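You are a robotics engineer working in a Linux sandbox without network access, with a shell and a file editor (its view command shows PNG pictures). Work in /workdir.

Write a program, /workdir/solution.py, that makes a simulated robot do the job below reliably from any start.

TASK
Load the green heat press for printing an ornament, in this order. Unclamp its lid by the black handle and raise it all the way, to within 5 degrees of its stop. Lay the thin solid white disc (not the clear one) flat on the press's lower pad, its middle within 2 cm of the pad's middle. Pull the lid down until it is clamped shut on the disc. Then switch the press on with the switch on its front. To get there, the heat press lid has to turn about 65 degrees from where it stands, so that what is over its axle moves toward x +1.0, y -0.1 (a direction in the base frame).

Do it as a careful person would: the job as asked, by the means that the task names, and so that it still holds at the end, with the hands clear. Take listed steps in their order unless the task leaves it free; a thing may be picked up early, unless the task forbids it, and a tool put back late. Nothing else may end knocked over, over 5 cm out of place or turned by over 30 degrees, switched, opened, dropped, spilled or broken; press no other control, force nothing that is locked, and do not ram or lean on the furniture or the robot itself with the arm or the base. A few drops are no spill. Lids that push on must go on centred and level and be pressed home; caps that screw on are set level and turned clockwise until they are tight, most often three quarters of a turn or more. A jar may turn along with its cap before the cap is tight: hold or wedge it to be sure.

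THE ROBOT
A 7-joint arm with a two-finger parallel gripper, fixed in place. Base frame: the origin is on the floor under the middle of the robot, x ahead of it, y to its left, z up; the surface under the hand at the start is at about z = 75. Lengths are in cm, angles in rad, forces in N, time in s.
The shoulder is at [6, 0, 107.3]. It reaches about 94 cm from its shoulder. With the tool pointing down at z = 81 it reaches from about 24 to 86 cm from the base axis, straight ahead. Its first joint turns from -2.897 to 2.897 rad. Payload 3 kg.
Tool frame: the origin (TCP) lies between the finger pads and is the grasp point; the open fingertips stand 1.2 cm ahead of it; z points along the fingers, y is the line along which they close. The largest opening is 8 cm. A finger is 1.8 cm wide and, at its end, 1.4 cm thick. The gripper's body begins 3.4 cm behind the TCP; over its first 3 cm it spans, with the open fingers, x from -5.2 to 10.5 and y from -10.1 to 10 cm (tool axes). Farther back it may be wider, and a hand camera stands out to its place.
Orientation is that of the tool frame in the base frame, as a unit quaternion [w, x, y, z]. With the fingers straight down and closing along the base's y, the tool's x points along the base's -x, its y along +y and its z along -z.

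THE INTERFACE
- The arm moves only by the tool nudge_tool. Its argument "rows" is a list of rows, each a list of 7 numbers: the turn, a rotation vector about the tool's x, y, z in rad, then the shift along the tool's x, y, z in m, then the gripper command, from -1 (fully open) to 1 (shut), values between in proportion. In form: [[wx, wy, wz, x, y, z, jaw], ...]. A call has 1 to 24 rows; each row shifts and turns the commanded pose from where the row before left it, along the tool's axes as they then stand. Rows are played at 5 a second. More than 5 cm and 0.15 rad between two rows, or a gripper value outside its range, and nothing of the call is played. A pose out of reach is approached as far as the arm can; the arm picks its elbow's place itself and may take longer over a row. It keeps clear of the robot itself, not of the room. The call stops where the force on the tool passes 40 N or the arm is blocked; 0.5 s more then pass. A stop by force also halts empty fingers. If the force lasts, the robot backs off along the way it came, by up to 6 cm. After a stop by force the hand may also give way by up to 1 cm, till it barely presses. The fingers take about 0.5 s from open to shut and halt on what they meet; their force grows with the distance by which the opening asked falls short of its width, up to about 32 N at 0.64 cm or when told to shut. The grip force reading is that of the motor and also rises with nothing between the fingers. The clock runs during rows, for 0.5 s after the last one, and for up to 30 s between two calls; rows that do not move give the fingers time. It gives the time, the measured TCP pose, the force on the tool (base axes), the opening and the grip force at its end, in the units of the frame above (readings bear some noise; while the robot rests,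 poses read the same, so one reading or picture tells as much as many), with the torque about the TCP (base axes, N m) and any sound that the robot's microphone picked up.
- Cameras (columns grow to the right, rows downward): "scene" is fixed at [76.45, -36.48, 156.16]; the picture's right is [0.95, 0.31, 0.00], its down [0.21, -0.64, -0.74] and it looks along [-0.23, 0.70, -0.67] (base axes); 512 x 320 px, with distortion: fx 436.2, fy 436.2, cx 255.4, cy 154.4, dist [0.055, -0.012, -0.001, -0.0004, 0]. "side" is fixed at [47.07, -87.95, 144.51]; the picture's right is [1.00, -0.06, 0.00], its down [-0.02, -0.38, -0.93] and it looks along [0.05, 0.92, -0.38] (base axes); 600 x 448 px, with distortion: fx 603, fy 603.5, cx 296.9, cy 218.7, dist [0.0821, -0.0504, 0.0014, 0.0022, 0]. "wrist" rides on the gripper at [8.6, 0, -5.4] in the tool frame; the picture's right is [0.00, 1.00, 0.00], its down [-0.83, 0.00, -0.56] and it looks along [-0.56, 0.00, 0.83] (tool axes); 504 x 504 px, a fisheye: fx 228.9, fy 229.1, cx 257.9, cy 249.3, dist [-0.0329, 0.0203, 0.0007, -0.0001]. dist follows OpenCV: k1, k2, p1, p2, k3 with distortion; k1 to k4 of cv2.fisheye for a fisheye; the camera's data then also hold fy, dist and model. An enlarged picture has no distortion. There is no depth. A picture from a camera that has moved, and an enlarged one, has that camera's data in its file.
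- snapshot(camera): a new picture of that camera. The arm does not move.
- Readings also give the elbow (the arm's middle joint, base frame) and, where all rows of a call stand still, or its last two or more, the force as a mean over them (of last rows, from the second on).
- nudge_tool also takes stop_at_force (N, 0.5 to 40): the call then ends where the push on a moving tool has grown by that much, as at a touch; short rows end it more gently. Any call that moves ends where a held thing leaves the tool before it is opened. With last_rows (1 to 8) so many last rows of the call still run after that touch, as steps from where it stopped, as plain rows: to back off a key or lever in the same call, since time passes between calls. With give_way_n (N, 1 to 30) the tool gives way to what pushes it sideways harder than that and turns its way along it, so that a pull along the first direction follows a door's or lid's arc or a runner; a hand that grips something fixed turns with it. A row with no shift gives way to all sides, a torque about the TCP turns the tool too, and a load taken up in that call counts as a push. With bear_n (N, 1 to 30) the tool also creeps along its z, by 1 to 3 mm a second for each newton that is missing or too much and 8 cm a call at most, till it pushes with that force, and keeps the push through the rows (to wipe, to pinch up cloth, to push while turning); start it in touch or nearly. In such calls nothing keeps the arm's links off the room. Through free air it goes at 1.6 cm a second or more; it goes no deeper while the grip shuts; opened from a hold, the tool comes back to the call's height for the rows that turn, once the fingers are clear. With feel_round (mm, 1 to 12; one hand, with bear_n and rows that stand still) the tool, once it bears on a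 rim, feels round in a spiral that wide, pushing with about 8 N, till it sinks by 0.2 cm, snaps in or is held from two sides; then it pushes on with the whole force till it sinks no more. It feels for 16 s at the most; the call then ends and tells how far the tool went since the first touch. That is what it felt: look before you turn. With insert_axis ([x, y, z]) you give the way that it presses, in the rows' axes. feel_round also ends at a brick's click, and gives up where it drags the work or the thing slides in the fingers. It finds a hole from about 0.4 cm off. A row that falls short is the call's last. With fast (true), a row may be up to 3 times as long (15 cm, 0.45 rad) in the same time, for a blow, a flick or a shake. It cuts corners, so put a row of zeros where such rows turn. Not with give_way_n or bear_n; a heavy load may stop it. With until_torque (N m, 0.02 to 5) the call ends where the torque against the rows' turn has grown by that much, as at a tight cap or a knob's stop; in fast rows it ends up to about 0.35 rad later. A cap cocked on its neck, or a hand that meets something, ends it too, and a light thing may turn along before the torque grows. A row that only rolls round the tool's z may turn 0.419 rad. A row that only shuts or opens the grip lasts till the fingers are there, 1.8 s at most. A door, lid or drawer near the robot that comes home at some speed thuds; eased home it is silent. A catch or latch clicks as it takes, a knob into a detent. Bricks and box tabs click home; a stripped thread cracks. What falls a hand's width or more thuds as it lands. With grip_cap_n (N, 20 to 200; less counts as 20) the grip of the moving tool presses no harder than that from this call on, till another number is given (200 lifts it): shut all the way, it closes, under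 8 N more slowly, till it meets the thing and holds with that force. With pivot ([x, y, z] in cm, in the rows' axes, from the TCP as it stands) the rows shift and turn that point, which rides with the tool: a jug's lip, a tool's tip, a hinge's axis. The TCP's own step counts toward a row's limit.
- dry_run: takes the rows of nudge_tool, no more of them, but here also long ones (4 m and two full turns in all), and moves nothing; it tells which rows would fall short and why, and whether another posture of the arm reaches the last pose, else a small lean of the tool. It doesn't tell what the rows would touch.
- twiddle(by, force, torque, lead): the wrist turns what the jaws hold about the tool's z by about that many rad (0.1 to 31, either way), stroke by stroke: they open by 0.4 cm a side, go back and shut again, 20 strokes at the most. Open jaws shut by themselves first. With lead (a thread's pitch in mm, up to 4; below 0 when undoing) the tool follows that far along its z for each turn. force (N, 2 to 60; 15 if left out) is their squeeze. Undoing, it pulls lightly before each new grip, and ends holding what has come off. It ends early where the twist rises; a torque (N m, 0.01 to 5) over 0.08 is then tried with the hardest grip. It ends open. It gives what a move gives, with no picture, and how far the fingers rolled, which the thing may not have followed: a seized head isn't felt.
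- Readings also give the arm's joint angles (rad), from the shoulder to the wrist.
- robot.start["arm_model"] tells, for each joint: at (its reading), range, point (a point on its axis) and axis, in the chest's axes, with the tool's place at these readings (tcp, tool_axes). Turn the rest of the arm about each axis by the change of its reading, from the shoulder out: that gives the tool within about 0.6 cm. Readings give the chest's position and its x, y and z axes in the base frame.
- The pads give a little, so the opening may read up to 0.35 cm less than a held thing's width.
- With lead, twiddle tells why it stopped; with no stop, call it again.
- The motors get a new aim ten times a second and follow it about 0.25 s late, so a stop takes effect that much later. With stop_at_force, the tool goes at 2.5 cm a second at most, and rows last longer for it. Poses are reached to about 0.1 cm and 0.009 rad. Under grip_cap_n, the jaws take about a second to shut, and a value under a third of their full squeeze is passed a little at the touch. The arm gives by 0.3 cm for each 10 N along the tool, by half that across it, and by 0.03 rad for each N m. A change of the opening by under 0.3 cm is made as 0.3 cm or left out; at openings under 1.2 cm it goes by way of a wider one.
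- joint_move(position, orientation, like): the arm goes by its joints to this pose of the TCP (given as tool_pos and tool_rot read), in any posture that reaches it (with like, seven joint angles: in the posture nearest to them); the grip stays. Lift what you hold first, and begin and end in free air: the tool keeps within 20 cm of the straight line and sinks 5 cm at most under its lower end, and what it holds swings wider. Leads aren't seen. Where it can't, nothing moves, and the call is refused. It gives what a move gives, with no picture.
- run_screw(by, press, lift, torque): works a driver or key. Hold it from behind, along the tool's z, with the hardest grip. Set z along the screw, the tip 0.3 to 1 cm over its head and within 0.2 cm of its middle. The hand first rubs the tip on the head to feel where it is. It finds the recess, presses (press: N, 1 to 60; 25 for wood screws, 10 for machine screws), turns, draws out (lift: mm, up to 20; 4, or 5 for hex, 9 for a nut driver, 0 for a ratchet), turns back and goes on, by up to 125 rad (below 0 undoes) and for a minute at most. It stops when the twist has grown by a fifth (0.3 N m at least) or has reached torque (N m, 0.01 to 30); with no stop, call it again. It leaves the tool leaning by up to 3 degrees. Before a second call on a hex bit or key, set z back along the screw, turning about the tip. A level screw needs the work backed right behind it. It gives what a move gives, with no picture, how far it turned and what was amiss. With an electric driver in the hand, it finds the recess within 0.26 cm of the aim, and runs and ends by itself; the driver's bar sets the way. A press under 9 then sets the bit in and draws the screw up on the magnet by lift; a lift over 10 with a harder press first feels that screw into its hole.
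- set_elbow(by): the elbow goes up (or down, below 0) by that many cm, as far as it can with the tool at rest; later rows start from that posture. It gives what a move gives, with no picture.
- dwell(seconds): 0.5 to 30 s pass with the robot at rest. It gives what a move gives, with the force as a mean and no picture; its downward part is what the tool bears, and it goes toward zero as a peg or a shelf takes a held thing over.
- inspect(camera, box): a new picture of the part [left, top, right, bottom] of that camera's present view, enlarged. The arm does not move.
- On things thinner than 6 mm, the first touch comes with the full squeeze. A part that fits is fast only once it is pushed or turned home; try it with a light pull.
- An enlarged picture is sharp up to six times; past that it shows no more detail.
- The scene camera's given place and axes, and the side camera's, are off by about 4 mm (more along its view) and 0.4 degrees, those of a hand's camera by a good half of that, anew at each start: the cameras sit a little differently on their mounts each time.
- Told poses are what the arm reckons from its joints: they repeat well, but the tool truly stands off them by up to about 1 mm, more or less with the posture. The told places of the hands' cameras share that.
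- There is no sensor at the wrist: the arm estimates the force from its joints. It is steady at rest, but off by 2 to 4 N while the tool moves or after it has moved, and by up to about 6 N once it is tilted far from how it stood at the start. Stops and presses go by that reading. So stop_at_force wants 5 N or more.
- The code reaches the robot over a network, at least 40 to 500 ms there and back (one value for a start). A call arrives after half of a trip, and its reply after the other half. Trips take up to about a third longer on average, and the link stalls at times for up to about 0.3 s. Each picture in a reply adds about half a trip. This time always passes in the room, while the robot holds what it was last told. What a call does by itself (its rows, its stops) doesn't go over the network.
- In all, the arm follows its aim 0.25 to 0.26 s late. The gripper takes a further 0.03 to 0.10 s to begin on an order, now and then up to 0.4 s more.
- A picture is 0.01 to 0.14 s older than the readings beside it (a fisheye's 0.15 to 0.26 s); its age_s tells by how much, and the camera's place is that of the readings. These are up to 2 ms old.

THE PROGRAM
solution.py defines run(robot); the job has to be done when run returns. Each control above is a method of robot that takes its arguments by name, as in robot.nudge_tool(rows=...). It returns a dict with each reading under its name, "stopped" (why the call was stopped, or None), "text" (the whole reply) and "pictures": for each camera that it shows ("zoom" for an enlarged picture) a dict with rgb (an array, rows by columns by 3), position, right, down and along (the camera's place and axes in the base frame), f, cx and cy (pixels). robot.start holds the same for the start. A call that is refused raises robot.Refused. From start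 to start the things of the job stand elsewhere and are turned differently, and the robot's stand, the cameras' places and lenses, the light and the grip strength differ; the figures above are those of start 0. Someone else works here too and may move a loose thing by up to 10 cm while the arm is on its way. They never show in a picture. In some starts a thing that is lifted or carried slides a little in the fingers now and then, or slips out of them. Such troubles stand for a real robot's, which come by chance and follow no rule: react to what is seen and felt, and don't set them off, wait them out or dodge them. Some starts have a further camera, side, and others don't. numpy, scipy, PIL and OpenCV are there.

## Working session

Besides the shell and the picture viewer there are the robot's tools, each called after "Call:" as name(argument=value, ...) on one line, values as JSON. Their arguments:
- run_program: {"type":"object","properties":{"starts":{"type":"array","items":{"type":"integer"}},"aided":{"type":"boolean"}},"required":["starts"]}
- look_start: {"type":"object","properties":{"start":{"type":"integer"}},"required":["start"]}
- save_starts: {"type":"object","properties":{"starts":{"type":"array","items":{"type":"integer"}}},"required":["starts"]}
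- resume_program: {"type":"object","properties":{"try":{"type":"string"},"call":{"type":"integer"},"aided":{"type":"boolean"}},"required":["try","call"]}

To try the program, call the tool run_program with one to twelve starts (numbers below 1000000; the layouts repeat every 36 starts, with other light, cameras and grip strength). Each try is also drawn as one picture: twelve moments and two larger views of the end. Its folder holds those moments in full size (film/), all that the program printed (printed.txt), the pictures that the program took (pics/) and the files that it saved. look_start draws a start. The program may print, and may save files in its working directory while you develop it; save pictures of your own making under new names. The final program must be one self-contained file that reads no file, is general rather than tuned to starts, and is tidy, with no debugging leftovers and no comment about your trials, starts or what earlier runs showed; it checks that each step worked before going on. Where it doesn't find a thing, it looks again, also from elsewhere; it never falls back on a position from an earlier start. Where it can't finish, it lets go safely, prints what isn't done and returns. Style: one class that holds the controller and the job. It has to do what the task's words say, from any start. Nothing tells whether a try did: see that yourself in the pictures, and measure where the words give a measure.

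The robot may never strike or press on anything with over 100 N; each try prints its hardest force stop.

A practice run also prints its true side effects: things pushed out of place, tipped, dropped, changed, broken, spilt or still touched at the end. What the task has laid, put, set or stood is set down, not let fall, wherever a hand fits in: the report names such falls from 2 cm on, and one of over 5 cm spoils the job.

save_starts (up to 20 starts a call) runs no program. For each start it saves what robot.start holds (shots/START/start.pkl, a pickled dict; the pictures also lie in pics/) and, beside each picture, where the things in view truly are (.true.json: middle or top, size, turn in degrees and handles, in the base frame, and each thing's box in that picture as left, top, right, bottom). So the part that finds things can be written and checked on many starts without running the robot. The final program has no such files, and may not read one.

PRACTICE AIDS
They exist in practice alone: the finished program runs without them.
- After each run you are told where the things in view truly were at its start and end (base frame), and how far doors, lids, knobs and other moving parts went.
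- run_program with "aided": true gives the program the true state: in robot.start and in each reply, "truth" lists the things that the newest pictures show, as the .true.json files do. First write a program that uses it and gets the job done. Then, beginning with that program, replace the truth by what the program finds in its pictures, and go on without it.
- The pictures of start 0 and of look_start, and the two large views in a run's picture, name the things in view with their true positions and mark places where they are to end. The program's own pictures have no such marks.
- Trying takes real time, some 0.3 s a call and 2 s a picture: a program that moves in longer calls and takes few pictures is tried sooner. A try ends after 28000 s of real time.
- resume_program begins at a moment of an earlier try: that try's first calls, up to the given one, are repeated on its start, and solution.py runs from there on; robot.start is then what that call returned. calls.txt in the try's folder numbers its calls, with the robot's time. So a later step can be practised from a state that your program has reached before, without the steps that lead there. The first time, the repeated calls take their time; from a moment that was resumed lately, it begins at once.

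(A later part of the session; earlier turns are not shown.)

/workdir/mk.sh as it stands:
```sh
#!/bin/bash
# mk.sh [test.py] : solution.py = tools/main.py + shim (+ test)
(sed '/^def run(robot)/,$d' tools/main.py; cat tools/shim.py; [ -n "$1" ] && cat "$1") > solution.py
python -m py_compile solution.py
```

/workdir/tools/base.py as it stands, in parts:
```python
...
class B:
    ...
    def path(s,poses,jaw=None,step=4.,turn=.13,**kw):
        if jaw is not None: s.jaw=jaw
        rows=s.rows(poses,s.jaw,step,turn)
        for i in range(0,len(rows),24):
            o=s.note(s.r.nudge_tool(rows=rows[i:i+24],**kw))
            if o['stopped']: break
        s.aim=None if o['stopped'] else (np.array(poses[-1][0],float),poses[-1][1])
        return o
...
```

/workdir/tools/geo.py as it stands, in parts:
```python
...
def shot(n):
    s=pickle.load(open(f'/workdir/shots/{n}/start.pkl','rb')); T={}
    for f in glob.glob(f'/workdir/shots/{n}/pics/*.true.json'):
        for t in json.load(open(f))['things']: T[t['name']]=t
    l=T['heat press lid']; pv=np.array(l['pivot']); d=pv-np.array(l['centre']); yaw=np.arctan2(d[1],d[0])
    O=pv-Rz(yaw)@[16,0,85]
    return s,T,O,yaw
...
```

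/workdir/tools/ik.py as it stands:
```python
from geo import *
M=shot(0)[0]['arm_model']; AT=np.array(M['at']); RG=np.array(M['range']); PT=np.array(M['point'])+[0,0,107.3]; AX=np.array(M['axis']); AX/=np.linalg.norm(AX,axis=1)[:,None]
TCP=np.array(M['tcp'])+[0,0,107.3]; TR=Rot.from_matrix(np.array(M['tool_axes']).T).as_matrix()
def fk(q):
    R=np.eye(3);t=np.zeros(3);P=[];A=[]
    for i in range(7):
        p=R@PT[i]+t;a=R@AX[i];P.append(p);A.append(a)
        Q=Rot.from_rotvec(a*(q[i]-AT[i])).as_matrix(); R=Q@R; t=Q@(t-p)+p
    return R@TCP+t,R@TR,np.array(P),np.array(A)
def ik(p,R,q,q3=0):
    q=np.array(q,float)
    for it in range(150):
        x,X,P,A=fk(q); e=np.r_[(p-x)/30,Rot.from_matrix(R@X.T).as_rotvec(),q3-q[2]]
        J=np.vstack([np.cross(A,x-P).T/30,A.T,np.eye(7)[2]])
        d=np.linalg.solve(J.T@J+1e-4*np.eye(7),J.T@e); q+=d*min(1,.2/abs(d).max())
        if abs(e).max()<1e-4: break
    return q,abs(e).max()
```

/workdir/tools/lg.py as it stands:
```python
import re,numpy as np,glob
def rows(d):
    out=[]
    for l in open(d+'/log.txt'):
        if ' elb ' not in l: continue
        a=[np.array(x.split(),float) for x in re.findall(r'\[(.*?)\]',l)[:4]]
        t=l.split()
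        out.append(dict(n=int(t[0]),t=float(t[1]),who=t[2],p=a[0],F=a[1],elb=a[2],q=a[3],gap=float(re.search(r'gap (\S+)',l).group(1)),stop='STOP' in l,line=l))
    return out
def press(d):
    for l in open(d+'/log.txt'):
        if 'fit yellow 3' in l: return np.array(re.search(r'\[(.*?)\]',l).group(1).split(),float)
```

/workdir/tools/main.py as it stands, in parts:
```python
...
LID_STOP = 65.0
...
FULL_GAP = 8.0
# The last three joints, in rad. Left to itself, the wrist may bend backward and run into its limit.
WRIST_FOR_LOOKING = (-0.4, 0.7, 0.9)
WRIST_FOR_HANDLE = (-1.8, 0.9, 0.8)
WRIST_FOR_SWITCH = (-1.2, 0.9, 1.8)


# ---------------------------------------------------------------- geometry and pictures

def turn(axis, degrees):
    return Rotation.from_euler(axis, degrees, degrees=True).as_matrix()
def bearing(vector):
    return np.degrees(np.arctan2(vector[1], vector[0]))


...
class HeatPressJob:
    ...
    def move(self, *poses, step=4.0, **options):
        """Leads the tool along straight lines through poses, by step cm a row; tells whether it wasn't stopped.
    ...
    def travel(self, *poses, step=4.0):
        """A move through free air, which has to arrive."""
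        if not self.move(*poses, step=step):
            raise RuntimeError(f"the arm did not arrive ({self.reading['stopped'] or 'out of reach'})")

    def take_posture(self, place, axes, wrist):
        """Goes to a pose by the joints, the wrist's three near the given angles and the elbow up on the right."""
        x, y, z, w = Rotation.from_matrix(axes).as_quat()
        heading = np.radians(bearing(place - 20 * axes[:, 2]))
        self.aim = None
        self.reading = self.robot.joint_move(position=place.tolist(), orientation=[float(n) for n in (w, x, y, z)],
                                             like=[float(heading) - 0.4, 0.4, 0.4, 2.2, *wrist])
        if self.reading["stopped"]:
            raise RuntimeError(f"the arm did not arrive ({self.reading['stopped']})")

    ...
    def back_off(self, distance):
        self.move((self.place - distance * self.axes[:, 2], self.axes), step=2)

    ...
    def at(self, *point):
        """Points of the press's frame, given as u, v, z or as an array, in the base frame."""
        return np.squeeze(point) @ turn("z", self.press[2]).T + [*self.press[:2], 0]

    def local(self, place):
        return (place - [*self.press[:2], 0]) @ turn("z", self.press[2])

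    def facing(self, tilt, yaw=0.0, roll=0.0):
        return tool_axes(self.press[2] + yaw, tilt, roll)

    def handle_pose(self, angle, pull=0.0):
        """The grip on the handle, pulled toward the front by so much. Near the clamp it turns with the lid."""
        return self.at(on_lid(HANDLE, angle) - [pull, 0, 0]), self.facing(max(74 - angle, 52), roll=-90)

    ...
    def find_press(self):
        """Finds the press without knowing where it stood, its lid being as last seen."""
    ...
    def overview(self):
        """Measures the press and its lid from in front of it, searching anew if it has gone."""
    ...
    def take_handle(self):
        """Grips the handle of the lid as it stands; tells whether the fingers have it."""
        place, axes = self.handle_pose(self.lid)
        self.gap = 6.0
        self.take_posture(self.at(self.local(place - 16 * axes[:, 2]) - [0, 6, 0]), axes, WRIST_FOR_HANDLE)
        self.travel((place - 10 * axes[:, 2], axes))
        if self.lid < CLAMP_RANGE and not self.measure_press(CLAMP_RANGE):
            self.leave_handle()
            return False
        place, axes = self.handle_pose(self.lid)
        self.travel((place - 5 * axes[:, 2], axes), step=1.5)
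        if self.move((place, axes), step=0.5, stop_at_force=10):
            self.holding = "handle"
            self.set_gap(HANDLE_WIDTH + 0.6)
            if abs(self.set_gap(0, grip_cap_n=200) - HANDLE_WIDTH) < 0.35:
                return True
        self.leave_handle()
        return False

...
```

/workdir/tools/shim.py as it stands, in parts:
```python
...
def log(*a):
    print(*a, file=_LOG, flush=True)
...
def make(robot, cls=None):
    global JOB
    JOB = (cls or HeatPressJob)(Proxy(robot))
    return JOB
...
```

```bash
cd /workdir && cut -c1-260 runs/031_start233/log.txt | sed -n 1,90p
```

```text
   fit dark 2 [-0.14 -0.14  0.33] 0.68
   fit yellow 3 [70.76 29.04  2.64] 0.69
  7   7.2 take_posture<take_handle [-26.93  -5.97  94.41] F [-2.  1. -0.] gap 8.01 elb [-64. -21. 140.] q [ 0.13 -0.15  0.61  2.83 -2.32  0.91  1.31]  
  8   8.7 take_handle<open_lid     [-21.04  -0.11  92.75] F [-2.  1. -1.] gap 6.01 elb [-55. -20. 138.] q [ 0.13  0.15  0.61  2.59 -2.31  1.04  1.18]  
   fit dark 2 [70.89 29.15  2.76] 0.84
   fit yellow 1 [0.18] 0.71
 10  10.7 take_handle<open_lid     [-16.23  -0.05  91.51] F [-2.  1. -0.] gap 6.01 elb [-51. -21. 136.] q [ 0.11  0.28  0.56  2.46 -2.4   1.04  1.15]  
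 11  13.6 take_handle<open_lid     [-11.38  -0.04  90.14] F [-3.  1. -2.] gap 6.01 elb [-47. -21. 133.] q [ 0.1   0.4   0.51  2.33 -2.47  1.02  1.12]  
 12  14.8 set_gap<take_handle      [-11.38  -0.04  90.15] F [-2.  1. -2.] gap 2.99 elb [-47. -21. 134.] q [ 0.09  0.4   0.51  2.32 -2.47  1.01  1.11]  
 13  15.9 set_gap<take_handle      [-11.44  -0.04  89.98] F [-4.  1. -3.] gap 2.38 elb [-47. -21. 133.] q [ 0.09  0.4   0.51  2.33 -2.47  1.01  1.11]  
 14  20.7 unclamp<open_lid         [-10.33  -0.17  94.75] F [ 2.  1. -6.] gap 2.4 elb [-50. -22. 136.] q [ 0.04  0.28  0.51  2.26 -2.31  0.71  0.95]  
 15  22.3 set_gap<swing            [-10.26  -0.19  94.87] F [-0.  2.  2.] gap 2.86 elb [-51. -22. 136.] q [ 0.04  0.28  0.51  2.26 -2.3   0.7   0.94]  
 16  27.7 swing<open_lid           [  7.52  -0.14 111.66] F [-4.  2. -2.] gap 2.84 elb [-45. -24. 132.] q [-0.04  0.47  0.5   1.63 -1.24  0.44 -0.32]  
 17  28.4 swing<open_lid           [  7.52  -0.14 111.67] F [-4.  2. -2.] gap 2.86 elb [-45. -24. 132.] q [-0.04  0.47  0.5   1.63 -1.24  0.44 -0.32]  
 18  29.4 set_gap<swing            [  7.52  -0.14 111.67] F [-4.  2. -2.] gap 2.84 elb [-45. -24. 132.] q [-0.04  0.47  0.5   1.63 -1.24  0.44 -0.32]  
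 19  33.2 swing<open_lid           [  9.1   -0.04 112.1 ] F [-4. -0. -2.] gap 2.86 elb [-44. -24. 131.] q [-0.03  0.52  0.5   1.56 -1.21  0.46 -0.37] STOP stopped in row 16: the force on the tool changed by as much as was asked; the co 
 20  34.3 set_gap<leave_handle     [  9.13  -0.16 112.16] F [-2.  0. -0.] gap 5.96 elb [-44. -24. 131.] q [-0.04  0.51  0.5   1.56 -1.21  0.46 -0.37]  
 21  36.3 back_off<leave_handle    [  1.23  -0.15 118.22] F [-2.  1.  0.] gap 5.96 elb [-52. -24. 137.] q [-0.12  0.21  0.57  1.83 -1.04  0.44 -0.41]  
 22  38.9 leave_handle<open_lid    [-25.    -5.97 109.99] F [-1.  1. -1.] gap 7.96 elb [-76. -24. 138.] q [ 0.16 -0.55  0.38  2.71 -0.2   0.41 -0.3 ]  
 23  41.5 overview<open_lid        [-26.03  -3.91 112.07] F [-0. -0. -0.] gap 7.96 elb [-79. -20. 137.] q [-0.01 -0.64  0.62  2.66  0.1   0.49  0.49]  
   fit dark 2 [70.72 28.91  2.87] 0.81
   fit yellow 1 [64.82] 0.35
   disc [-5.6   3.68 81.3 ] r 3.87 e 0.15 b -0.13
   fit light 1 [  3.81  17.44  -0.49 -32.06] 0.23
 28  44.2 find_disc<load_disc      [-30.02 -19.93 112.04] F [ 1. -0.  0.] gap 7.96 elb [-78. -24. 138.] q [ 0.02 -0.61  0.16  2.52  0.1   1.23  0.06]  
   disc [-27.   -27.65  75.3 ] r 3.73 e 0.94 b 0.10
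 31  47.1 line_up<pick_disc        [-27.11 -27.57  83.33] F [ 0. -1.  0.] gap 7.96 elb [-56. -26. 138.] q [-0.09  0.08  0.08  2.79 -0.01  0.2  -0.04]  
 32  48.7 line_up<pick_disc        [-27.02 -27.6   79.33] F [-0. -0.  1.] gap 7.96 elb [-51. -27. 136.] q [-0.06  0.23  0.04  2.77 -0.07  0.08 -0.  ]  
   fit dark 2 [ 0.01  0.01 -0.01] 0.81
   disc [-27.06 -27.56  75.3 ] r 3.72 e 0.87 b 0.16
 36  50.4 pick_disc<load_disc      [-27.05 -27.49  77.61] F [ 0. -1.  1.] gap 7.96 elb [-49. -27. 135.] q [-0.04  0.3   0.02  2.75 -0.08  0.03  0.01]  
 37  52.0 touch_down<pick_disc     [-27.03 -27.48  76.87] F [ 1. -1.  2.] gap 7.96 elb [-48. -27. 135.] q [-0.03  0.32  0.02  2.74 -0.08  0.    0.01]  
 38  53.1 touch_down<pick_disc     [-27.05 -27.49  76.77] F [ 1. -1.  2.] gap 7.96 elb [-48. -27. 134.] q [-0.03  0.33  0.01  2.74 -0.08  0.    0.01]  
 39  56.5 touch_down<pick_disc     [-26.97 -27.48  76.32] F [ 1. -1.  1.] gap 7.96 elb [-48. -27. 134.] q [-0.03  0.35  0.01  2.74 -0.08 -0.01  0.01] STOP stopped in row 14: the force on the tool changed by as much as was asked; the co 
 40  58.1 set_gap<pick_disc        [-26.96 -27.48  76.31] F [ 1. -1.  1.] gap 7.44 elb [-48. -27. 134.] q [-0.03  0.35  0.01  2.74 -0.08 -0.01  0.01]  
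 41  63.5 carry_disc<load_disc     [-16.54  -2.46  80.06] F [ 2.  0. -1.] gap 7.44 elb [-47. -16. 132.] q [ 0.52  0.46 -0.03  2.26 -0.05  0.36  0.49]  
 42  67.0 carry_disc<load_disc     [-0.39 -0.48 84.1 ] F [-1. -0.  0.] gap 7.44 elb [-42. -15. 126.] q [ 0.48  0.69 -0.06  1.74 -0.07  0.53  0.44]  
 43  68.8 touch_down<carry_disc    [-0.38 -0.48 82.98] F [ 0. -1.  0.] gap 7.44 elb [-41. -15. 126.] q [ 0.48  0.71 -0.06  1.73 -0.07  0.52  0.44]  
 44  69.9 touch_down<carry_disc    [-0.38 -0.48 82.86] F [ 1. -1.  1.] gap 7.44 elb [-41. -15. 126.] q [ 0.48  0.72 -0.06  1.73 -0.07  0.52  0.44]  
 45  73.4 touch_down<carry_disc    [-0.38 -0.51 82.44] F [0. 0. 3.] gap 7.41 elb [-41. -15. 126.] q [ 0.48  0.72 -0.06  1.73 -0.07  0.51  0.44] STOP stopped in row 15: the force on the tool changed by as much as was asked; the co 
 46  74.4 set_gap<leave_disc       [-0.39 -0.52 82.43] F [ 0. -0.  2.] gap 8.01 elb [-41. -15. 126.] q [ 0.48  0.72 -0.06  1.73 -0.07  0.51  0.44]  
 47  77.5 leave_disc<load_disc     [-16.97  -2.88  90.42] F [ 0.  0. -0.] gap 8.01 elb [-54. -19. 137.] q [ 0.58  0.18 -0.1   2.38 -0.16  0.41  0.58]  
 48  79.7 overview<load_disc       [-25.93  -3.83 112.01] F [-1. -0. -1.] gap 8.01 elb [-74. -30. 139.] q [ 0.58 -0.53  0.01  2.64 -0.56  0.57  0.95]  
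   fit dark 2 [70.74 28.92  2.87] 0.8
   fit yellow 1 [65.05] 0.35
   disc [-0.27 -0.57 81.3 ] r 3.78 e 0.99 b 0.34
 52  83.0 take_posture<take_handle [ -3.67  -5.97 121.88] F [-2.  1.  0.] gap 8.01 elb [-59. -25. 139.] q [ 1.14 -0.08 -0.78  2.06 -0.86  0.37 -0.6 ]  
 53  84.5 take_handle<close_lid    [  1.11  -0.03 118.21] F [-1.  1. -0.] gap 6.01 elb [-55. -17. 137.] q [ 1.1   0.21 -0.74  1.89 -0.6   0.27 -0.67]  
 54  86.3 take_handle<close_lid    [  5.03  -0.09 115.13] F [-2.  0. -0.] gap 6.01 elb [-52. -15. 135.] q [ 0.96  0.36 -0.64  1.8  -0.46  0.21 -0.77]  
 55  89.4 take_handle<close_lid    [  8.93  -0.02 112.08] F [-2.  0. -0.] gap 6.01 elb [-48. -14. 132.] q [ 0.83  0.5  -0.54  1.67 -0.36  0.19 -0.84]  
 56  90.6 set_gap<take_handle      [  8.93  -0.02 112.08] F [-2.  0. -0.] gap 2.99 elb [-48. -14. 132.] q [ 0.83  0.5  -0.54  1.67 -0.36  0.19 -0.84]  
 57  91.7 set_gap<take_handle      [  8.89  -0.01 112.04] F [-3.  0. -0.] gap 2.4 elb [-48. -14. 132.] q [ 0.83  0.5  -0.54  1.67 -0.36  0.19 -0.84]  
 58  92.7 set_gap<swing            [  8.91  -0.05 112.1 ] F [-1.  0.  0.] gap 2.79 elb [-48. -14. 132.] q [ 0.83  0.5  -0.55  1.67 -0.36  0.19 -0.83]  
 59  98.0 swing<close_lid          [-10.31   0.06  94.35] F [-2.  0.  2.] gap 2.86 elb [-63.   5. 117.] q [ 1.78  1.19 -1.34  2.42 -0.24 -0.56 -0.12]  
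 60  99.0 swing<close_lid          [-10.3    0.09  94.35] F [-2.  1.  2.] gap 2.82 elb [-63.   5. 117.] q [ 1.78  1.19 -1.34  2.42 -0.24 -0.56 -0.12]  
 61 100.2 set_gap<close_lid        [-10.3    0.09  94.34] F [-2.  1.  0.] gap 2.4 elb [-63.   5. 117.] q [ 1.78  1.19 -1.34  2.42 -0.24 -0.56 -0.12]  
 62 101.9 close_lid<attempt        [-10.65   0.09  93.41] F [ 5.  5. -0.] gap 2.4 elb [-62.   5. 118.] q [ 1.76  1.13 -1.21  2.43  0.08 -0.58 -0.43]  short
       time: 101.9 | tool_pos: [60.1, 28.48, 93.41] | tool_rot: [-0.398, 0.603, -0.576, 0.383] | wrist_force: [4.6, 5.1, -0.3] | ft_torque: [-0.36, 0.0, 0.24] | finger_gap: 2.4 | grasp_force: 22.2 | joint angles: [1.756, 1.127, -1.211, 2.433, 0.082, -0.576, -0
 63 108.1 set_gap<leave_handle     [-10.79   0.13  92.53] F [ -5.   1. -24.] gap 6.53 elb [-62.   5. 118.] q [ 1.75  1.15 -1.2   2.43  0.09 -0.58 -0.42]  
 64 110.1 back_off<leave_handle    [-20.07   0.08  97.37] F [-1.  1. -1.] gap 5.98 elb [-73.   3. 122.] q [ 2.13  1.02 -1.37  2.72  0.14 -0.5  -0.47]  click
 65 111.8 leave_handle<close_lid   [-23.91  -4.48 106.79] F [-1.  1. -2.] gap 7.99 elb [-77. -15. 136.] q [ 2.85  0.62 -2.21  2.77  0.19  0.15 -0.62]  short
       time: 111.8 | tool_pos: [47.08, 23.25, 106.79] | tool_rot: [0.31, -0.504, 0.781, -0.197] | wrist_force: [-0.9, 0.6, -1.6] | ft_torque: [-0.03, -0.05, 0.04] | finger_gap: 7.99 | grasp_force: 0.0 | joint angles: [2.854, 0.616, -2.208, 2.768, 0.187, 0.148,
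 66 112.8 set_gap<let_go           [-23.9   -4.46 106.81] F [-1.  1. -2.] gap 7.99 elb [-77. -15. 136.] q [ 2.85  0.62 -2.21  2.77  0.18  0.15 -0.62]  
 67 113.5 back_off<let_go          [-23.9   -4.46 106.81] F [-1.  1. -2.] gap 7.99 elb [-77. -15. 136.] q [ 2.85  0.62 -2.21  2.77  0.18  0.15 -0.62]  short
       time: 113.5 | tool_pos: [47.09, 23.27, 106.81] | tool_rot: [0.311, -0.504, 0.781, -0.199] | wrist_force: [-1.0, 0.8, -1.6] | ft_torque: [-0.05, -0.05, 0.06] | finger_gap: 7.99 | grasp_force: 0.1 | joint angles: [2.852, 0.618, -2.206, 2.768, 0.185, 0.147
 68 114.3 overview<attempt         [-23.88  -4.45 106.9 ] F [-1.  0. -1.] gap 7.99 elb [-77. -15. 136.] q [ 2.86  0.62 -2.21  2.77  0.19  0.15 -0.61]  short
       time: 114.3 | tool_pos: [47.11, 23.29, 106.9] | tool_rot: [0.311, -0.5, 0.784, -0.196] | wrist_force: [-1.3, 0.1, -1.1] | ft_torque: [0.03, -0.04, 0.07] | finger_gap: 7.99 | grasp_force: 0.1 | joint angles: [2.855, 0.62, -2.21, 2.766, 0.192, 0.154, -0.6
 69 119.5 take_posture<overview    [-26.03  -4.   112.02] F [ 1. -1.  0.] gap 7.99 elb [-74. -31. 139.] q [ 0.62 -0.54 -0.03  2.64 -0.6   0.58  0.97]  
   fit dark 2 [70.66 28.92  2.98] 0.8
   fit yellow 1 [0.21] 0.54
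 71 122.7 take_posture<take_handle [-26.91  -5.99  94.49] F [-2.  1. -1.] gap 7.99 elb [-65. -21. 140.] q [ 0.13 -0.16  0.6   2.84 -2.33  0.9   1.31]  
 72 124.2 take_handle<close_lid    [-21.06   0.01  92.96] F [-2. -0. -1.] gap 5.98 elb [-56. -20. 138.] q [ 0.13  0.13  0.6   2.6  -2.32  1.01  1.19]  
   fit dark 2 [70.83 29.08  2.87] 0.83
   fit yellow 1 [0.27] 0.72
 74 126.2 take_handle<close_lid    [-16.22  -0.04  91.58] F [-3.  1.  0.] gap 5.98 elb [-51. -21. 136.] q [ 0.11  0.27  0.55  2.47 -2.41  1.01  1.16]  
 75 129.2 take_handle<close_lid    [-11.47  -0.02  90.2 ] F [-2.  1. -1.] gap 5.98 elb [-48. -21. 134.] q [ 0.1   0.39  0.5   2.33 -2.48  1.    1.13]  
 76 130.3 set_gap<take_handle      [-11.47  -0.02  90.2 ] F [-2.  1. -1.] gap 2.99 elb [-48. -21. 134.] q [ 0.1   0.39  0.5   2.33 -2.48  1.    1.13]  
 77 131.1 set_gap<take_handle      [-11.52  -0.01  90.09] F [-2.  1. -1.] gap 2.4 elb [-48. -21. 134.] q [ 0.1   0.39  0.5   2.33 -2.48  1.    1.13] STOP stopped in row 1: the force on the tool passed its limit at 40 N (the readings a 
 78 132.3 set_gap<close_lid        [-11.51  -0.01  90.09] F [-2.  1. -1.] gap 2.4 elb [-48. -21. 134.] q [ 0.1   0.39  0.5   2.33 -2.48  1.    1.13]  
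 79 137.4 close_lid<attempt        [-11.49  -0.01  90.08] F [ 1.  0. 12.] gap 2.4 elb [-47. -21. 134.] q [ 0.11  0.4   0.5   2.34 -2.49  1.04  1.14]  
 80 140.4 close_lid<attempt        [-11.43  -0.02  90.07] F [-2. -1. 33.] gap 2.4 elb [-47. -21. 133.] q [ 0.12  0.42  0.49  2.34 -2.52  1.11  1.16]  
 81 142.0 set_gap<leave_handle     [-11.42  -0.01  90.02] F [-2.  2. -1.] gap 5.98 elb [-47. -21. 133.] q [ 0.12  0.42  0.49  2.35 -2.52  1.11  1.16]  
 82 144.1 back_off<leave_handle    [-21.58  -0.02  90.84] F [-2.  0. -0.] gap 5.98 elb [-53. -20. 137.] q [ 0.18  0.22  0.58  2.61 -2.36  1.16  1.23]  
 83 146.7 leave_handle<close_lid   [-24.95  -5.94 110.06] F [-1.  1. -0.] gap 7.99 elb [-74. -29. 139.] q [ 0.46 -0.51  0.06  2.68 -0.55  0.48 -0.06]  
 84 149.2 overview<close_lid       [-26.    -3.95 112.05] F [-1.  1. -1.] gap 7.99 elb [-76. -26. 138.] q [ 0.33 -0.56  0.26  2.66 -0.34  0.51  0.79]  
   fit dark 2 [70.72 28.89  2.87] 0.81
   fit yellow 1 [0.25] 0.54
 86 151.4 switch_on<attempt        [-22.    -3.98  96.07] F [ 1. -0. -0.] gap 7.99 elb [-60. -22. 139.] q [ 0.39 -0.04  0.13  2.45 -0.06  0.65  0.51]  
   fit dark 2 [70.7  29.02  2.98] 0.79
   fit yellow 1 [0.23] 0.71
```

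```bash
cd /workdir && export PYTHONPATH=$PYTHONPATH:tools && cat > /tmp/a1.py <<'E'
import glob,os,numpy as np
from lg import *
np.set_printoptions(suppress=True,linewidth=200)
for d in sorted(glob.glob('runs/0[12][0-9]_*')+glob.glob('runs/03*')):
    if not os.path.exists(d+'/log.txt'): continue
    n=int(d.split('/')[1][:3])
    if n<18: continue
    try: R=rows(d)
    except Exception as e: continue
    P=press(d)
    for i,r in enumerate(R):
        if r['who'].startswith('take_posture<take_handle') and r['p'][2]>110:
            s=[x for x in R[i:i+10] if x['who'].startswith('swing<close')]
            g=R[i+3] if i+3<len(R) else None
            print(d[5:], None if P is None else P.round(0), 'tp',r['q'],'elbv',r['elb'][1],'| grip q6',None if g is None else g['q'][[2,4,5]], '| end', (s[0]['q'][[2,4,5]],s[0]['elb'][1]) if s else None)
E
python /tmp/a1.py; python - <<'E'
import sys; sys.path.insert(0,'/workdir/tools')
from ik import *
print(RG, AT)
E
```

```text
021_start119 [73. 32. -0.] tp [-0.98  0.25  1.5   1.91 -1.16  0.61 -0.36] elbv -34.0 | grip q6 [ 0.98 -1.55  0.78] | end (array([ 0.93, -2.25,  0.93]), np.float64(-31.0))
021_start133 [25. 71. 45.] tp [ 1.38 -0.   -0.11  1.97 -0.89  0.49 -0.44] elbv -32.0 | grip q6 [-0.08 -0.87  0.43] | end (array([-0.18, -2.04,  0.64]), np.float64(-23.0))
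021_start136 [78. 32. -0.] tp [-0.66  0.45  1.25  1.7  -1.28  0.71 -0.42] elbv -36.0 | grip q6 [ 0.94 -1.52  0.8 ] | end (array([ 0.84, -2.27,  0.87]), np.float64(-31.0))
021_start138 [78. 37. -0.] tp [-0.49  0.52  1.2   1.61 -1.34  0.82 -0.37] elbv -39.0 | grip q6 [ 0.91 -1.5   0.87] | end (array([ 0.83, -2.22,  0.92]), np.float64(-34.0))
021_start141 [73. 37. -0.] tp [-0.74  0.39  1.41  1.81 -1.31  0.78 -0.29] elbv -40.0 | grip q6 [ 1.01 -1.59  0.88] | end (array([ 0.94, -2.2 ,  1.  ]), np.float64(-35.0))
021_start142 [75. 36. -8.] tp [-0.57  0.38  1.26  1.73 -1.3   0.88 -0.22] elbv -43.0 | grip q6 [ 0.95 -1.57  0.96] | end (array([ 0.85, -2.07,  1.07]), np.float64(-37.0))
021_start143 [65. 34. -5.] tp [ 1.06 -0.16 -0.49  2.09 -1.05  0.66 -0.24] elbv -39.0 | grip q6 [-0.49 -0.82  0.4 ] | end (array([-0.51, -1.87,  0.7 ]), np.float64(-25.0))
024_start200 [73. 32. -0.] tp [-0.95  0.41  1.54  1.88 -1.31  0.72 -0.34] elbv -37.0 | grip q6 [ 1.04 -1.59  0.83] | end (array([ 1.  , -2.27,  0.96]), np.float64(-32.0))
024_start201 [73. 37. -0.] tp [-0.7   0.41  1.38  1.78 -1.31  0.79 -0.3 ] elbv -40.0 | grip q6 [ 1.   -1.59  0.87] | end (array([ 0.91, -2.2 ,  0.99]), np.float64(-34.0))
024_start202 [73. 32. -0.] tp [-0.96  0.34  1.51  1.89 -1.25  0.68 -0.35] elbv -36.0 | grip q6 [ 1.02 -1.57  0.8 ] | end (array([ 0.98, -2.27,  0.95]), np.float64(-32.0))
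024_start203 [73. 31. -1.] tp [-0.99  0.21  1.48  1.92 -1.11  0.59 -0.38] elbv -34.0 | grip q6 [ 0.97 -1.54  0.78] | end (array([ 0.91, -2.23,  0.94]), np.float64(-31.0))
024_start204 [68. 32. -0.] tp [ 1.06 -0.12 -0.6   2.08 -0.98  0.49 -0.41] elbv -32.0 | grip q6 [-0.51 -0.65  0.27] | end (array([-0.93, -2.1 ,  0.46]), np.float64(-15.0))
024_start205 [26. 71. 45.] tp [ 1.34  0.   -0.06  1.96 -0.9   0.5  -0.42] elbv -32.0 | grip q6 [ 0.04 -0.96  0.48] | end (array([-0.08, -2.02,  0.68]), np.float64(-24.0))
024_start206 [70. 28. -4.] tp [ 1.02 -0.13 -0.62  2.08 -0.99  0.51 -0.4 ] elbv -32.0 | grip q6 [-0.53 -0.63  0.28] | end (array([-1.01, -2.06,  0.41]), np.float64(-14.0))
024_start207 [ 74. -29. -45.] tp [-1.87  0.43  1.6   1.91 -1.32  0.68 -0.38] elbv -35.0 | grip q6 [ 1.06 -1.58  0.76] | end (array([ 1.05, -2.35,  0.91]), np.float64(-31.0))
024_start208 [78. 32.  0.] tp [-0.68  0.45  1.26  1.72 -1.28  0.72 -0.42] elbv -35.0 | grip q6 [ 0.96 -1.53  0.8 ] | end (array([ 0.86, -2.29,  0.87]), np.float64(-31.0))
024_start209 [78. 37. -0.] tp [-0.52  0.51  1.23  1.63 -1.35  0.82 -0.36] elbv -39.0 | grip q6 [ 0.93 -1.52  0.87] | end (array([ 0.84, -2.22,  0.92]), np.float64(-34.0))
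024_start210 [78. 37. -0.] tp [-0.49  0.51  1.2   1.61 -1.34  0.82 -0.36] elbv -39.0 | grip q6 [ 0.92 -1.5   0.86] | end (array([ 0.83, -2.22,  0.92]), np.float64(-34.0))
024_start211 [73. 37. -0.] tp [-0.68  0.42  1.37  1.78 -1.31  0.79 -0.3 ] elbv -40.0 | grip q6 [ 1.   -1.59  0.87] | end (array([ 0.91, -2.21,  0.98]), np.float64(-34.0))
028_start1 [73. 32. -0.] tp [-0.96  0.34  1.51  1.89 -1.25  0.68 -0.35] elbv -36.0 | grip q6 [ 1.02 -1.57  0.8 ] | end (array([ 0.96, -2.26,  0.93]), np.float64(-32.0))
028_start5 [73. 37.  0.] tp [ 0.71 -0.16 -0.13  2.27 -1.19  0.5  -0.06] elbv -35.0 | grip q6 [-0.2  -1.25  0.37] | end None
028_start5 [73. 37.  0.] tp [-0.73  0.4   1.41  1.81 -1.31  0.78 -0.3 ] elbv -39.0 | grip q6 [ 1.01 -1.58  0.87] | end (array([ 0.94, -2.21,  1.  ]), np.float64(-34.0))
028_start8 [66. 40. -4.] tp [ 1.26 -0.04 -0.63  1.97 -0.98  0.68 -0.25] elbv -40.0 | grip q6 [-0.49 -0.69  0.46] | end (array([-0.71, -1.69,  0.6 ]), np.float64(-25.0))
031_start225 [ 31. -76. -93.] tp [-2.34  0.56  1.31  1.66 -1.36  0.74 -0.46] elbv -35.0 | grip q6 [ 1.   -1.52  0.8 ] | end (array([ 0.89, -2.34,  0.83]), np.float64(-31.0))
031_start231 [73. 39. -2.] tp [-0.58  0.43  1.33  1.73 -1.34  0.89 -0.24] elbv -43.0 | grip q6 [ 0.99 -1.6   0.94] | end (array([ 0.89, -2.13,  1.06]), np.float64(-36.0))
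031_start233 [71. 29.  3.] tp [ 1.14 -0.08 -0.78  2.06 -0.86  0.37 -0.6 ] elbv -25.0 | grip q6 [-0.54 -0.36  0.19] | end (array([-1.34, -0.24, -0.56]), np.float64(5.0))
[[-2.86234  2.86234]
 [-1.72788  1.72788]
 [-2.86234  2.86234]
 [ 0.10472  3.03687]
 [-2.86234  2.86234]
 [-0.57596  3.12414]
 [-3.64774  2.07694]] [ 0.07959 -0.21485  0.01641  2.04622  0.00646  1.31266  0.09407]
```

```bash
cd /workdir && export PYTHONPATH=$PYTHONPATH:tools && cat tools/geo.py | head -60; ls shots | wc -l; ls shots/0 shots/0/pics; python - <<'E'
import json,glob
print(open(glob.glob('/workdir/shots/0/pics/*scene*.true.json')[0]).read()[:1500])
E
```

```text
import json,cv2,numpy as np,sys
sys.path.insert(0,'/workdir/tools')
from base import *
def load(f):
    c=json.load(open(f+'.json')); c['rgb']=cv2.imread(f+'.png')[:,:,::-1].copy()
    for k in('position','right','down','along'): c[k]=np.array(c[k])
    return c
def ray(c,u,v):
    d=c['along']+c['right']*(u-c['cx'])/c['f']+c['down']*(v-c['cy'])/c['f']; return d/np.linalg.norm(d)
def tri(obs):
    A=np.zeros((3,3));b=np.zeros(3)
    for c,u,v in obs:
        d=ray(c,u,v);M=np.eye(3)-np.outer(d,d);A+=M;b+=M@c['position']
    p=np.linalg.solve(A,b)
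    return p,max(np.linalg.norm(np.cross(p-c['position'],ray(c,u,v))) for c,u,v in obs)
def hit(c,u,v,ax,val):
    d=ray(c,u,v); return c['position']+d*(val-c['position'][ax])/d[ax]
import pickle,glob
def shot(n):
    s=pickle.load(open(f'/workdir/shots/{n}/start.pkl','rb')); T={}
    for f in glob.glob(f'/workdir/shots/{n}/pics/*.true.json'):
        for t in json.load(open(f))['things']: T[t['name']]=t
    l=T['heat press lid']; pv=np.array(l['pivot']); d=pv-np.array(l['centre']); yaw=np.arctan2(d[1],d[0])
    O=pv-Rz(yaw)@[16,0,85]
    return s,T,O,yaw
def rect(c,O,yaw,z,ur,vr,res):
    u=np.arange(ur[1],ur[0],-res); v=np.arange(vr[1],vr[0],-res)
    U,V=np.meshgrid(u,v,indexing='ij'); P=np.stack([U,V,np.full_like(U,z)],-1)@Rz(yaw).T+O
    q=project(c,P).astype(np.float32)
    return cv2.remap(np.ascontiguousarray(c['rgb'][:,:,::-1]),q[...,0],q[...,1],cv2.INTER_LINEAR)
36
shots/0:
pics
start.pkl

shots/0/pics:
000_scene.json
000_scene.png
000_scene.true.json
000_side.json
000_side.png
000_side.true.json
000_wrist.json
000_wrist.png
000_wrist.true.json
{"time_s": 0.0, "things": [{"name": "heat press lid", "centre": [77.0, 32.4, 84.0], "moves": "turns", "axis": [0.06, 1.0, 0.0], "pivot": [92.4, 31.5, 85.0], "now": -0.0, "shut_open": [0.0, 65.0], "box": [294, 149, 441, 244]}, {"name": "white print blank", "centre": [48.7, 16.5, 75.1], "size": [7.6, 7.6, 0.3], "yaw": 111.0, "tilt": 0, "foot_top_z": [75.0, 75.3], "box": [196, 231, 230, 260]}, {"name": "heat press switch", "centre": [66.5, 28.7, 77.1], "moves": "slides", "axis": [-0.06, -1.0, 0.0], "now": 0.0, "shut_open": [0.0, 1.4], "box": [300, 215, 307, 223]}, {"name": "start key", "centre": [83.0, -1.0, 98.7], "handles": [[83.0, -1.0, 98.8]], "moves": "slides", "axis": [0.0, 0.0, -1.0], "now": -0.0, "shut_open": [0.0,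 0.2], "box": [370, 298, 388, 314]}, {"name": "engraver switch", "centre": [78.3, -6.3, 95.0], "moves": "slides", "axis": [0.0, -1.0, 0.0], "now": 0.0, "shut_open": [0.0, 1.4]}, {"name": "laser engraver", "centre": [89.0, -1.0, 86.8], "size": [20.0, 20.0, 23.7], "yaw": -90.0, "tilt": 0, "foot_top_z": [75.0, 98.7], "box": [342, 247, 500, 323]}]}
```

```bash
cd /workdir && export PYTHONPATH=$PYTHONPATH:tools && cat > /tmp/a2.py <<'E'
import numpy as np, main as m
from ik import *
from multiprocessing import Pool
np.set_printoptions(suppress=True,linewidth=220,precision=2)
def fam(p,R,h):
    out=[]
    # walk the self-motion manifold by q1
    for seed in ([h-1,0.45,1.1,1.8,-1.4,0.8,-0.3],[h+.6,-0.1,-0.6,2.0,-1.,0.6,-0.3],[h-.4,-.1,.6,2.8,-2.3,.9,1.3]):
        q,e=ik(p,R,seed,seed[2])
        if e>1e-3: continue
        for sgn in (1,-1):
            x=q.copy(); prev=None
            for i in range(120):
                t,X,P,A=fk(x); J=np.vstack([np.cross(A,t-P).T/30,A.T]); n=np.linalg.svd(J)[2][-1]
                if prev is None: n*=sgn
                elif n@prev<0: n=-n
                prev=n; e=np.r_[(p-t)/30,Rot.from_matrix(R@X.T).as_rotvec()]
                x=x+np.linalg.pinv(J)@e+0.05*n
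                if (x<RG[:,0]).any() or (x>RG[:,1]).any(): break
                out.append(x.copy())
    return np.array(out)
SH=np.array([-0.4,0.4,0.4,2.2,-1.8,0.9,0.8]); OP=np.array([-1.0,0.45,1.1,1.8,-1.4,0.8,-0.3])
def one(n):
    s,T,O,yaw=shot(n)
    class Rb: start=s
    j=m.HeatPressJob(Rb); j.press=np.array([O[0],O[1],np.degrees(yaw)])
    txt=''
    for lid in (65,35):
        place,axes=j.handle_pose(lid); p=j.at(j.local(place-16*axes[:,2])-[0,6,0])
        h=np.radians(m.bearing(p-20*axes[:,2]))
        Q=fam(p,axes,h)
        for name,like in (('old',SH),('new',SH+(OP-SH)*lid/65)):
            like=like+[h,0,0,0,0,0,0]; d=np.linalg.norm(Q-like,axis=1); q=Q[d.argmin()]
            neg=d[Q[:,2]<0].min() if (Q[:,2]<0).any() else 9; pos=d[Q[:,2]>0].min()
            txt+=f'{n:2d} {j.press.round(0)} lid {lid} {name} {q} d+ {pos:.2f} d- {neg:.2f} elb {j.local(fk(q)[2][3]).round(0)}\n'
    return txt
with Pool(8) as P:
    for t in P.map(one,[17,24,25,26,8,35,20,9,27,28]): print(t)
E
python /tmp/a2.py
```

```text
17 [71. 29.  3.] lid 65 old [ 0.1  -0.06  0.23  2.07 -0.74  0.33 -0.66] d+ 1.96 d- 2.00 elb [-60. -24. 139.]
17 [71. 29.  3.] lid 65 new [-0.48 -0.09  0.8   2.08 -0.64  0.3  -0.73] d+ 1.22 d- 1.78 elb [-61. -22. 139.]
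17 [71. 29.  3.] lid 35 old [ 0.4  -0.33 -0.02  2.47 -1.17  0.29 -0.21] d+ 1.63 d- 1.63 elb [-68. -27. 140.]
17 [71. 29.  3.] lid 35 new [ 0.13 -0.34  0.23  2.49 -1.04  0.22 -0.29] d+ 1.49 d- 1.57 elb [-69. -24. 140.]

24 [68. 32.  0.] lid 65 old [ 0.23 -0.1   0.19  2.09 -0.85  0.43 -0.48] d+ 1.76 d- 1.79 elb [-58. -29. 140.]
24 [68. 32.  0.] lid 65 new [-0.35 -0.14  0.74  2.11 -0.71  0.38 -0.57] d+ 1.15 d- 1.71 elb [-59. -27. 139.]
24 [68. 32.  0.] lid 35 old [ 0.5  -0.36  0.04  2.48 -1.15  0.44 -0.1 ] d+ 1.52 d- 1.52 elb [-65. -33. 140.]
24 [68. 32.  0.] lid 35 new [ 0.22 -0.38  0.29  2.5  -1.03  0.36 -0.17] d+ 1.40 d- 1.53 elb [-67. -31. 140.]

25 [25. 71. 45.] lid 65 old [ 0.86  0.01  0.42  1.96 -0.89  0.5  -0.43] d+ 1.64 d- 1.74 elb [-56. -32. 139.]
25 [25. 71. 45.] lid 65 new [-0.16  0.4   1.64  1.91 -1.34  0.81 -0.24] d+ 0.71 d- 1.68 elb [-50. -41. 137.]
25 [25. 71. 45.] lid 35 old [ 1.22 -0.25  0.16  2.36 -1.13  0.48 -0.07] d+ 1.39 d- 1.42 elb [-64. -35. 140.]
25 [25. 71. 45.] lid 35 new [ 0.91 -0.27  0.45  2.38 -1.02  0.41 -0.13] d+ 1.19 d- 1.43 elb [-66. -33. 140.]

26 [70. 28. -4.] lid 65 old [ 0.17 -0.1   0.19  2.09 -0.85  0.43 -0.48] d+ 1.75 d- 1.78 elb [-58. -30. 140.]
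26 [70. 28. -4.] lid 65 new [-0.41 -0.14  0.74  2.11 -0.72  0.38 -0.56] d+ 1.14 d- 1.71 elb [-59. -28. 139.]
26 [70. 28. -4.] lid 35 old [ 0.43 -0.36  0.04  2.48 -1.15  0.45 -0.1 ] d+ 1.51 d- 1.51 elb [-65. -34. 140.]
26 [70. 28. -4.] lid 35 new [ 0.14 -0.38  0.3   2.5  -1.02  0.36 -0.17] d+ 1.39 d- 1.51 elb [-67. -31. 140.]

 8 [66. 40. -4.] lid 65 old [ 0.28 -0.04  0.34  1.98 -0.95  0.66 -0.26] d+ 1.47 d- 1.55 elb [-51. -39. 139.]
 8 [66. 40. -4.] lid 65 new [-0.34 -0.06  0.95  1.98 -0.9   0.63 -0.28] d+ 0.77 d- 1.63 elb [-52. -38. 139.]
 8 [66. 40. -4.] lid 35 old [ 0.59 -0.24  0.2   2.33 -1.09  0.69  0.05] d+ 1.27 d- 1.31 elb [-57. -43. 140.]
 8 [66. 40. -4.] lid 35 new [ 0.27 -0.27  0.49  2.34 -1.    0.63  0.01] d+ 1.08 d- 1.37 elb [-59. -41. 140.]

35 [65. 34. -5.] lid 65 old [ 0.32 -0.14  0.2   2.11 -0.92  0.57 -0.31] d+ 1.57 d- 1.61 elb [-54. -36. 140.]
35 [65. 34. -5.] lid 65 new [-0.25 -0.2   0.73  2.13 -0.77  0.5  -0.4 ] d+ 1.09 d- 1.67 elb [-55. -34. 139.]
35 [65. 34. -5.] lid 35 old [ 0.6  -0.36  0.1   2.46 -1.1   0.64  0.02] d+ 1.40 d- 1.42 elb [-59. -41. 140.]
35 [65. 34. -5.] lid 35 new [ 0.29 -0.4   0.38  2.48 -0.98  0.54 -0.06] d+ 1.29 d- 1.49 elb [-62. -38. 139.]

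20 [73. 32.  0.] lid 65 old [-0.05  0.04  0.46  1.94 -0.85  0.44 -0.52] d+ 1.75 d- 1.86 elb [-58. -29. 139.]
20 [73. 32.  0.] lid 65 new [-0.97  0.37  1.55  1.89 -1.29  0.71 -0.33] d+ 0.64 d- 1.68 elb [-54. -37. 137.]
20 [73. 32.  0.] lid 35 old [ 0.34 -0.23  0.12  2.36 -1.14  0.38 -0.14] d+ 1.46 d- 1.47 elb [-67. -31. 140.]
20 [73. 32.  0.] lid 35 new [ 0.03 -0.25  0.41  2.37 -1.04  0.31 -0.2 ] d+ 1.24 d- 1.43 elb [-68. -29. 140.]

 9 [ 31. -76. -93.] lid 65 old [-2.02  0.3   0.81  1.7  -1.02  0.53 -0.55] d+ 1.80 d- 2.07 elb [-58. -30. 136.]
 9 [ 31. -76. -93.] lid 65 new [-2.29  0.47  1.2   1.67 -1.27  0.69 -0.46] d+ 0.33 d- 1.68 elb [-56. -34. 134.]
 9 [ 31. -76. -93.] lid 35 old [-1.46 -0.06  0.18  2.2  -1.12  0.3  -0.24] d+ 1.47 d- 1.50 elb [-69. -27. 139.]
 9 [ 31. -76. -93.] lid 35 new [-1.82 -0.07  0.53  2.2  -1.08  0.28 -0.26] d+ 1.08 d- 1.34 elb [-69. -26. 139.]

27 [ 74. -29. -45.] lid 65 old [-0.89  0.04  0.42  1.95 -0.79  0.37 -0.63] d+ 1.89 d- 1.97 elb [-60. -25. 139.]
27 [ 74. -29. -45.] lid 65 new [-1.83  0.43  1.56  1.89 -1.31  0.68 -0.39] d+ 0.71 d- 1.70 elb [-55. -35. 136.]
27 [ 74. -29. -45.] lid 35 old [-0.47 -0.23  0.04  2.38 -1.15  0.3  -0.2 ] d+ 1.54 d- 1.54 elb [-68. -27. 140.]
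27 [ 74. -29. -45.] lid 35 new [-0.78 -0.25  0.33  2.39 -1.04  0.24 -0.27] d+ 1.32 d- 1.45 elb [-69. -25. 140.]

28 [78. 32.  0.] lid 65 old [-0.33  0.24  0.78  1.75 -1.    0.53 -0.5 ] d+ 1.72 d- 1.97 elb [-58. -31. 137.]
28 [78. 32.  0.] lid 65 new [-0.67  0.43  1.25  1.72 -1.27  0.7  -0.41] d+ 0.27 d- 1.70 elb [-55. -36. 135.]
28 [78. 32.  0.] lid 35 old [ 0.19 -0.1   0.23  2.22 -1.12  0.34 -0.19] d+ 1.42 d- 1.47 elb [-68. -29. 140.]
28 [78. 32.  0.] lid 35 new [-0.16 -0.11  0.56  2.23 -1.07  0.31 -0.22] d+ 1.07 d- 1.39 elb [-68. -28. 139.]
```

```bash
cd /workdir && export PYTHONPATH=$PYTHONPATH:tools && python - <<'E'
import re
s=open('tools/main.py').read()
old=s[s.index("# The last three joints, in rad."):s.index("\n\n# ---------------------------------------------------------------- geometry")]
new='''# Joint angles in rad, the first counted from the hand's bearing. Left to itself, the arm may bend its wrist
# backward into its limit, or swing its elbow to the left, where a wall may stand.
POSTURE_FOR_LOOKING = np.array([-0.4, 0.4, 0.4, 2.2, -0.4, 0.7, 0.9])
POSTURE_AT_SHUT_LID = np.array([-0.4, 0.4, 0.4, 2.2, -1.8, 0.9, 0.8])
POSTURE_AT_OPEN_LID = np.array([-1.4, 0.5, 1.6, 1.9, -1.4, 0.8, -0.3])
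POSTURE_AT_SWITCH = np.array([-0.4, 0.4, 0.4, 2.2, -1.2, 0.9, 1.8])
'''
s=s.replace(old,new)
old=s[s.index("    def take_posture("):s.index('        if self.reading["stopped"]:\n            raise RuntimeError(f"the arm did not arrive ({self.reading[\'stopped\']})")')]
new='''    def take_posture(self, place, axes, posture):
        """Goes to a pose by the joints, with their angles near those of a posture."""
        x, y, z, w = Rotation.from_matrix(axes).as_quat()
        like = posture + [np.radians(bearing(place - 20 * axes[:, 2])), 0, 0, 0, 0, 0, 0]
        self.aim = None
        self.reading = self.robot.joint_move(position=place.tolist(), orientation=[float(n) for n in (w, x, y, z)],
                                             like=like.tolist())
'''
s=s.replace(old,new)
s=s.replace("WRIST_FOR_LOOKING","POSTURE_FOR_LOOKING").replace("WRIST_FOR_SWITCH","POSTURE_AT_SWITCH")
s=s.replace('''        self.take_posture(self.at(self.local(place - 16 * axes[:, 2]) - [0, 6, 0]), axes, WRIST_FOR_HANDLE)
''','''        self.take_posture(self.at(self.local(place - 16 * axes[:, 2]) - [0, 6, 0]), axes,
                          POSTURE_AT_OPEN_LID if self.lid > LID_STOP / 2 else POSTURE_AT_SHUT_LID)
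''')
open('tools/main.py','w').write(s)
E
diff tools/main.py tools/final_v1.py
cat > /tmp/t6.py <<'E'
def run(robot):
    j = make(robot)
    j.find_press()
    for lid in (65, 45, 35, 28):
        j.lid = 0
        j.travel((j.at(-17, -3, 100), j.facing(11)))
        j.overview()
        place, axes = j.handle_pose(lid)
        j.gap = 6.0
        j.take_posture(j.at(j.local(place - 16 * axes[:, 2]) - [0, 6, 0]), axes, POSTURE_AT_OPEN_LID if lid > 32.5 else POSTURE_AT_SHUT_LID)
        q0 = np.array(j.reading["joint angles"])
        ok = j.move((place - 10 * axes[:, 2], axes), (place, axes), step=2)
        q1 = np.array(j.reading["joint angles"]); e1 = j.local(np.array(j.reading["elbow"]))[1]
        ok = ok and j.move(*map(j.handle_pose, np.linspace(lid, 14, int((lid - 14) / 2.5) + 2)), step=1.5)
        q2 = np.array(j.reading["joint angles"]); e2 = j.local(np.array(j.reading["elbow"]))[1]
        print(lid, ok, q0.round(1), "grip", q1[[2, 5]].round(2), round(e1), "end", q2[[2, 5]].round(2), round(e2))
        j.back_off(10)
        j.gap = 8
        j.travel((j.at(-25, -6, 110), j.facing(35, roll=-55)))
E
./mk.sh /tmp/t6.py
```

```text
37,42c37,40
< # Joint angles in rad, the first counted from the hand's bearing. Left to itself, the arm may bend its wrist
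< # backward into its limit, or swing its elbow to the left, where a wall may stand.
< POSTURE_FOR_LOOKING = np.array([-0.4, 0.4, 0.4, 2.2, -0.4, 0.7, 0.9])
< POSTURE_AT_SHUT_LID = np.array([-0.4, 0.4, 0.4, 2.2, -1.8, 0.9, 0.8])
< POSTURE_AT_OPEN_LID = np.array([-1.4, 0.5, 1.6, 1.9, -1.4, 0.8, -0.3])
< POSTURE_AT_SWITCH = np.array([-0.4, 0.4, 0.4, 2.2, -1.2, 0.9, 1.8])
---
> # The last three joints, in rad. Left to itself, the wrist may bend backward and run into its limit.
> WRIST_FOR_LOOKING = (-0.4, 0.7, 0.9)
> WRIST_FOR_HANDLE = (-1.8, 0.9, 0.8)
> WRIST_FOR_SWITCH = (-1.2, 0.9, 1.8)
290,291c288,289
<     def take_posture(self, place, axes, posture):
<         """Goes to a pose by the joints, with their angles near those of a posture."""
---
>     def take_posture(self, place, axes, wrist):
>         """Goes to a pose by the joints, the wrist's three near the given angles and the elbow up on the right."""
293c291
<         like = posture + [np.radians(bearing(place - 20 * axes[:, 2])), 0, 0, 0, 0, 0, 0]
---
>         heading = np.radians(bearing(place - 20 * axes[:, 2]))
296c294
<                                              like=like.tolist())
---
>                                              like=[float(heading) - 0.4, 0.4, 0.4, 2.2, *wrist])
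400c398
<                 self.take_posture(*pose, POSTURE_FOR_LOOKING)
---
>                 self.take_posture(*pose, WRIST_FOR_LOOKING)
461,462c459
<         self.take_posture(self.at(self.local(place - 16 * axes[:, 2]) - [0, 6, 0]), axes,
<                           POSTURE_AT_OPEN_LID if self.lid > LID_STOP / 2 else POSTURE_AT_SHUT_LID)
---
>         self.take_posture(self.at(self.local(place - 16 * axes[:, 2]) - [0, 6, 0]), axes, WRIST_FOR_HANDLE)
655c652
<             self.take_posture(self.at(-23, -7, 86), axes, POSTURE_AT_SWITCH)
---
>             self.take_posture(self.at(-23, -7, 86), axes, WRIST_FOR_SWITCH)
```

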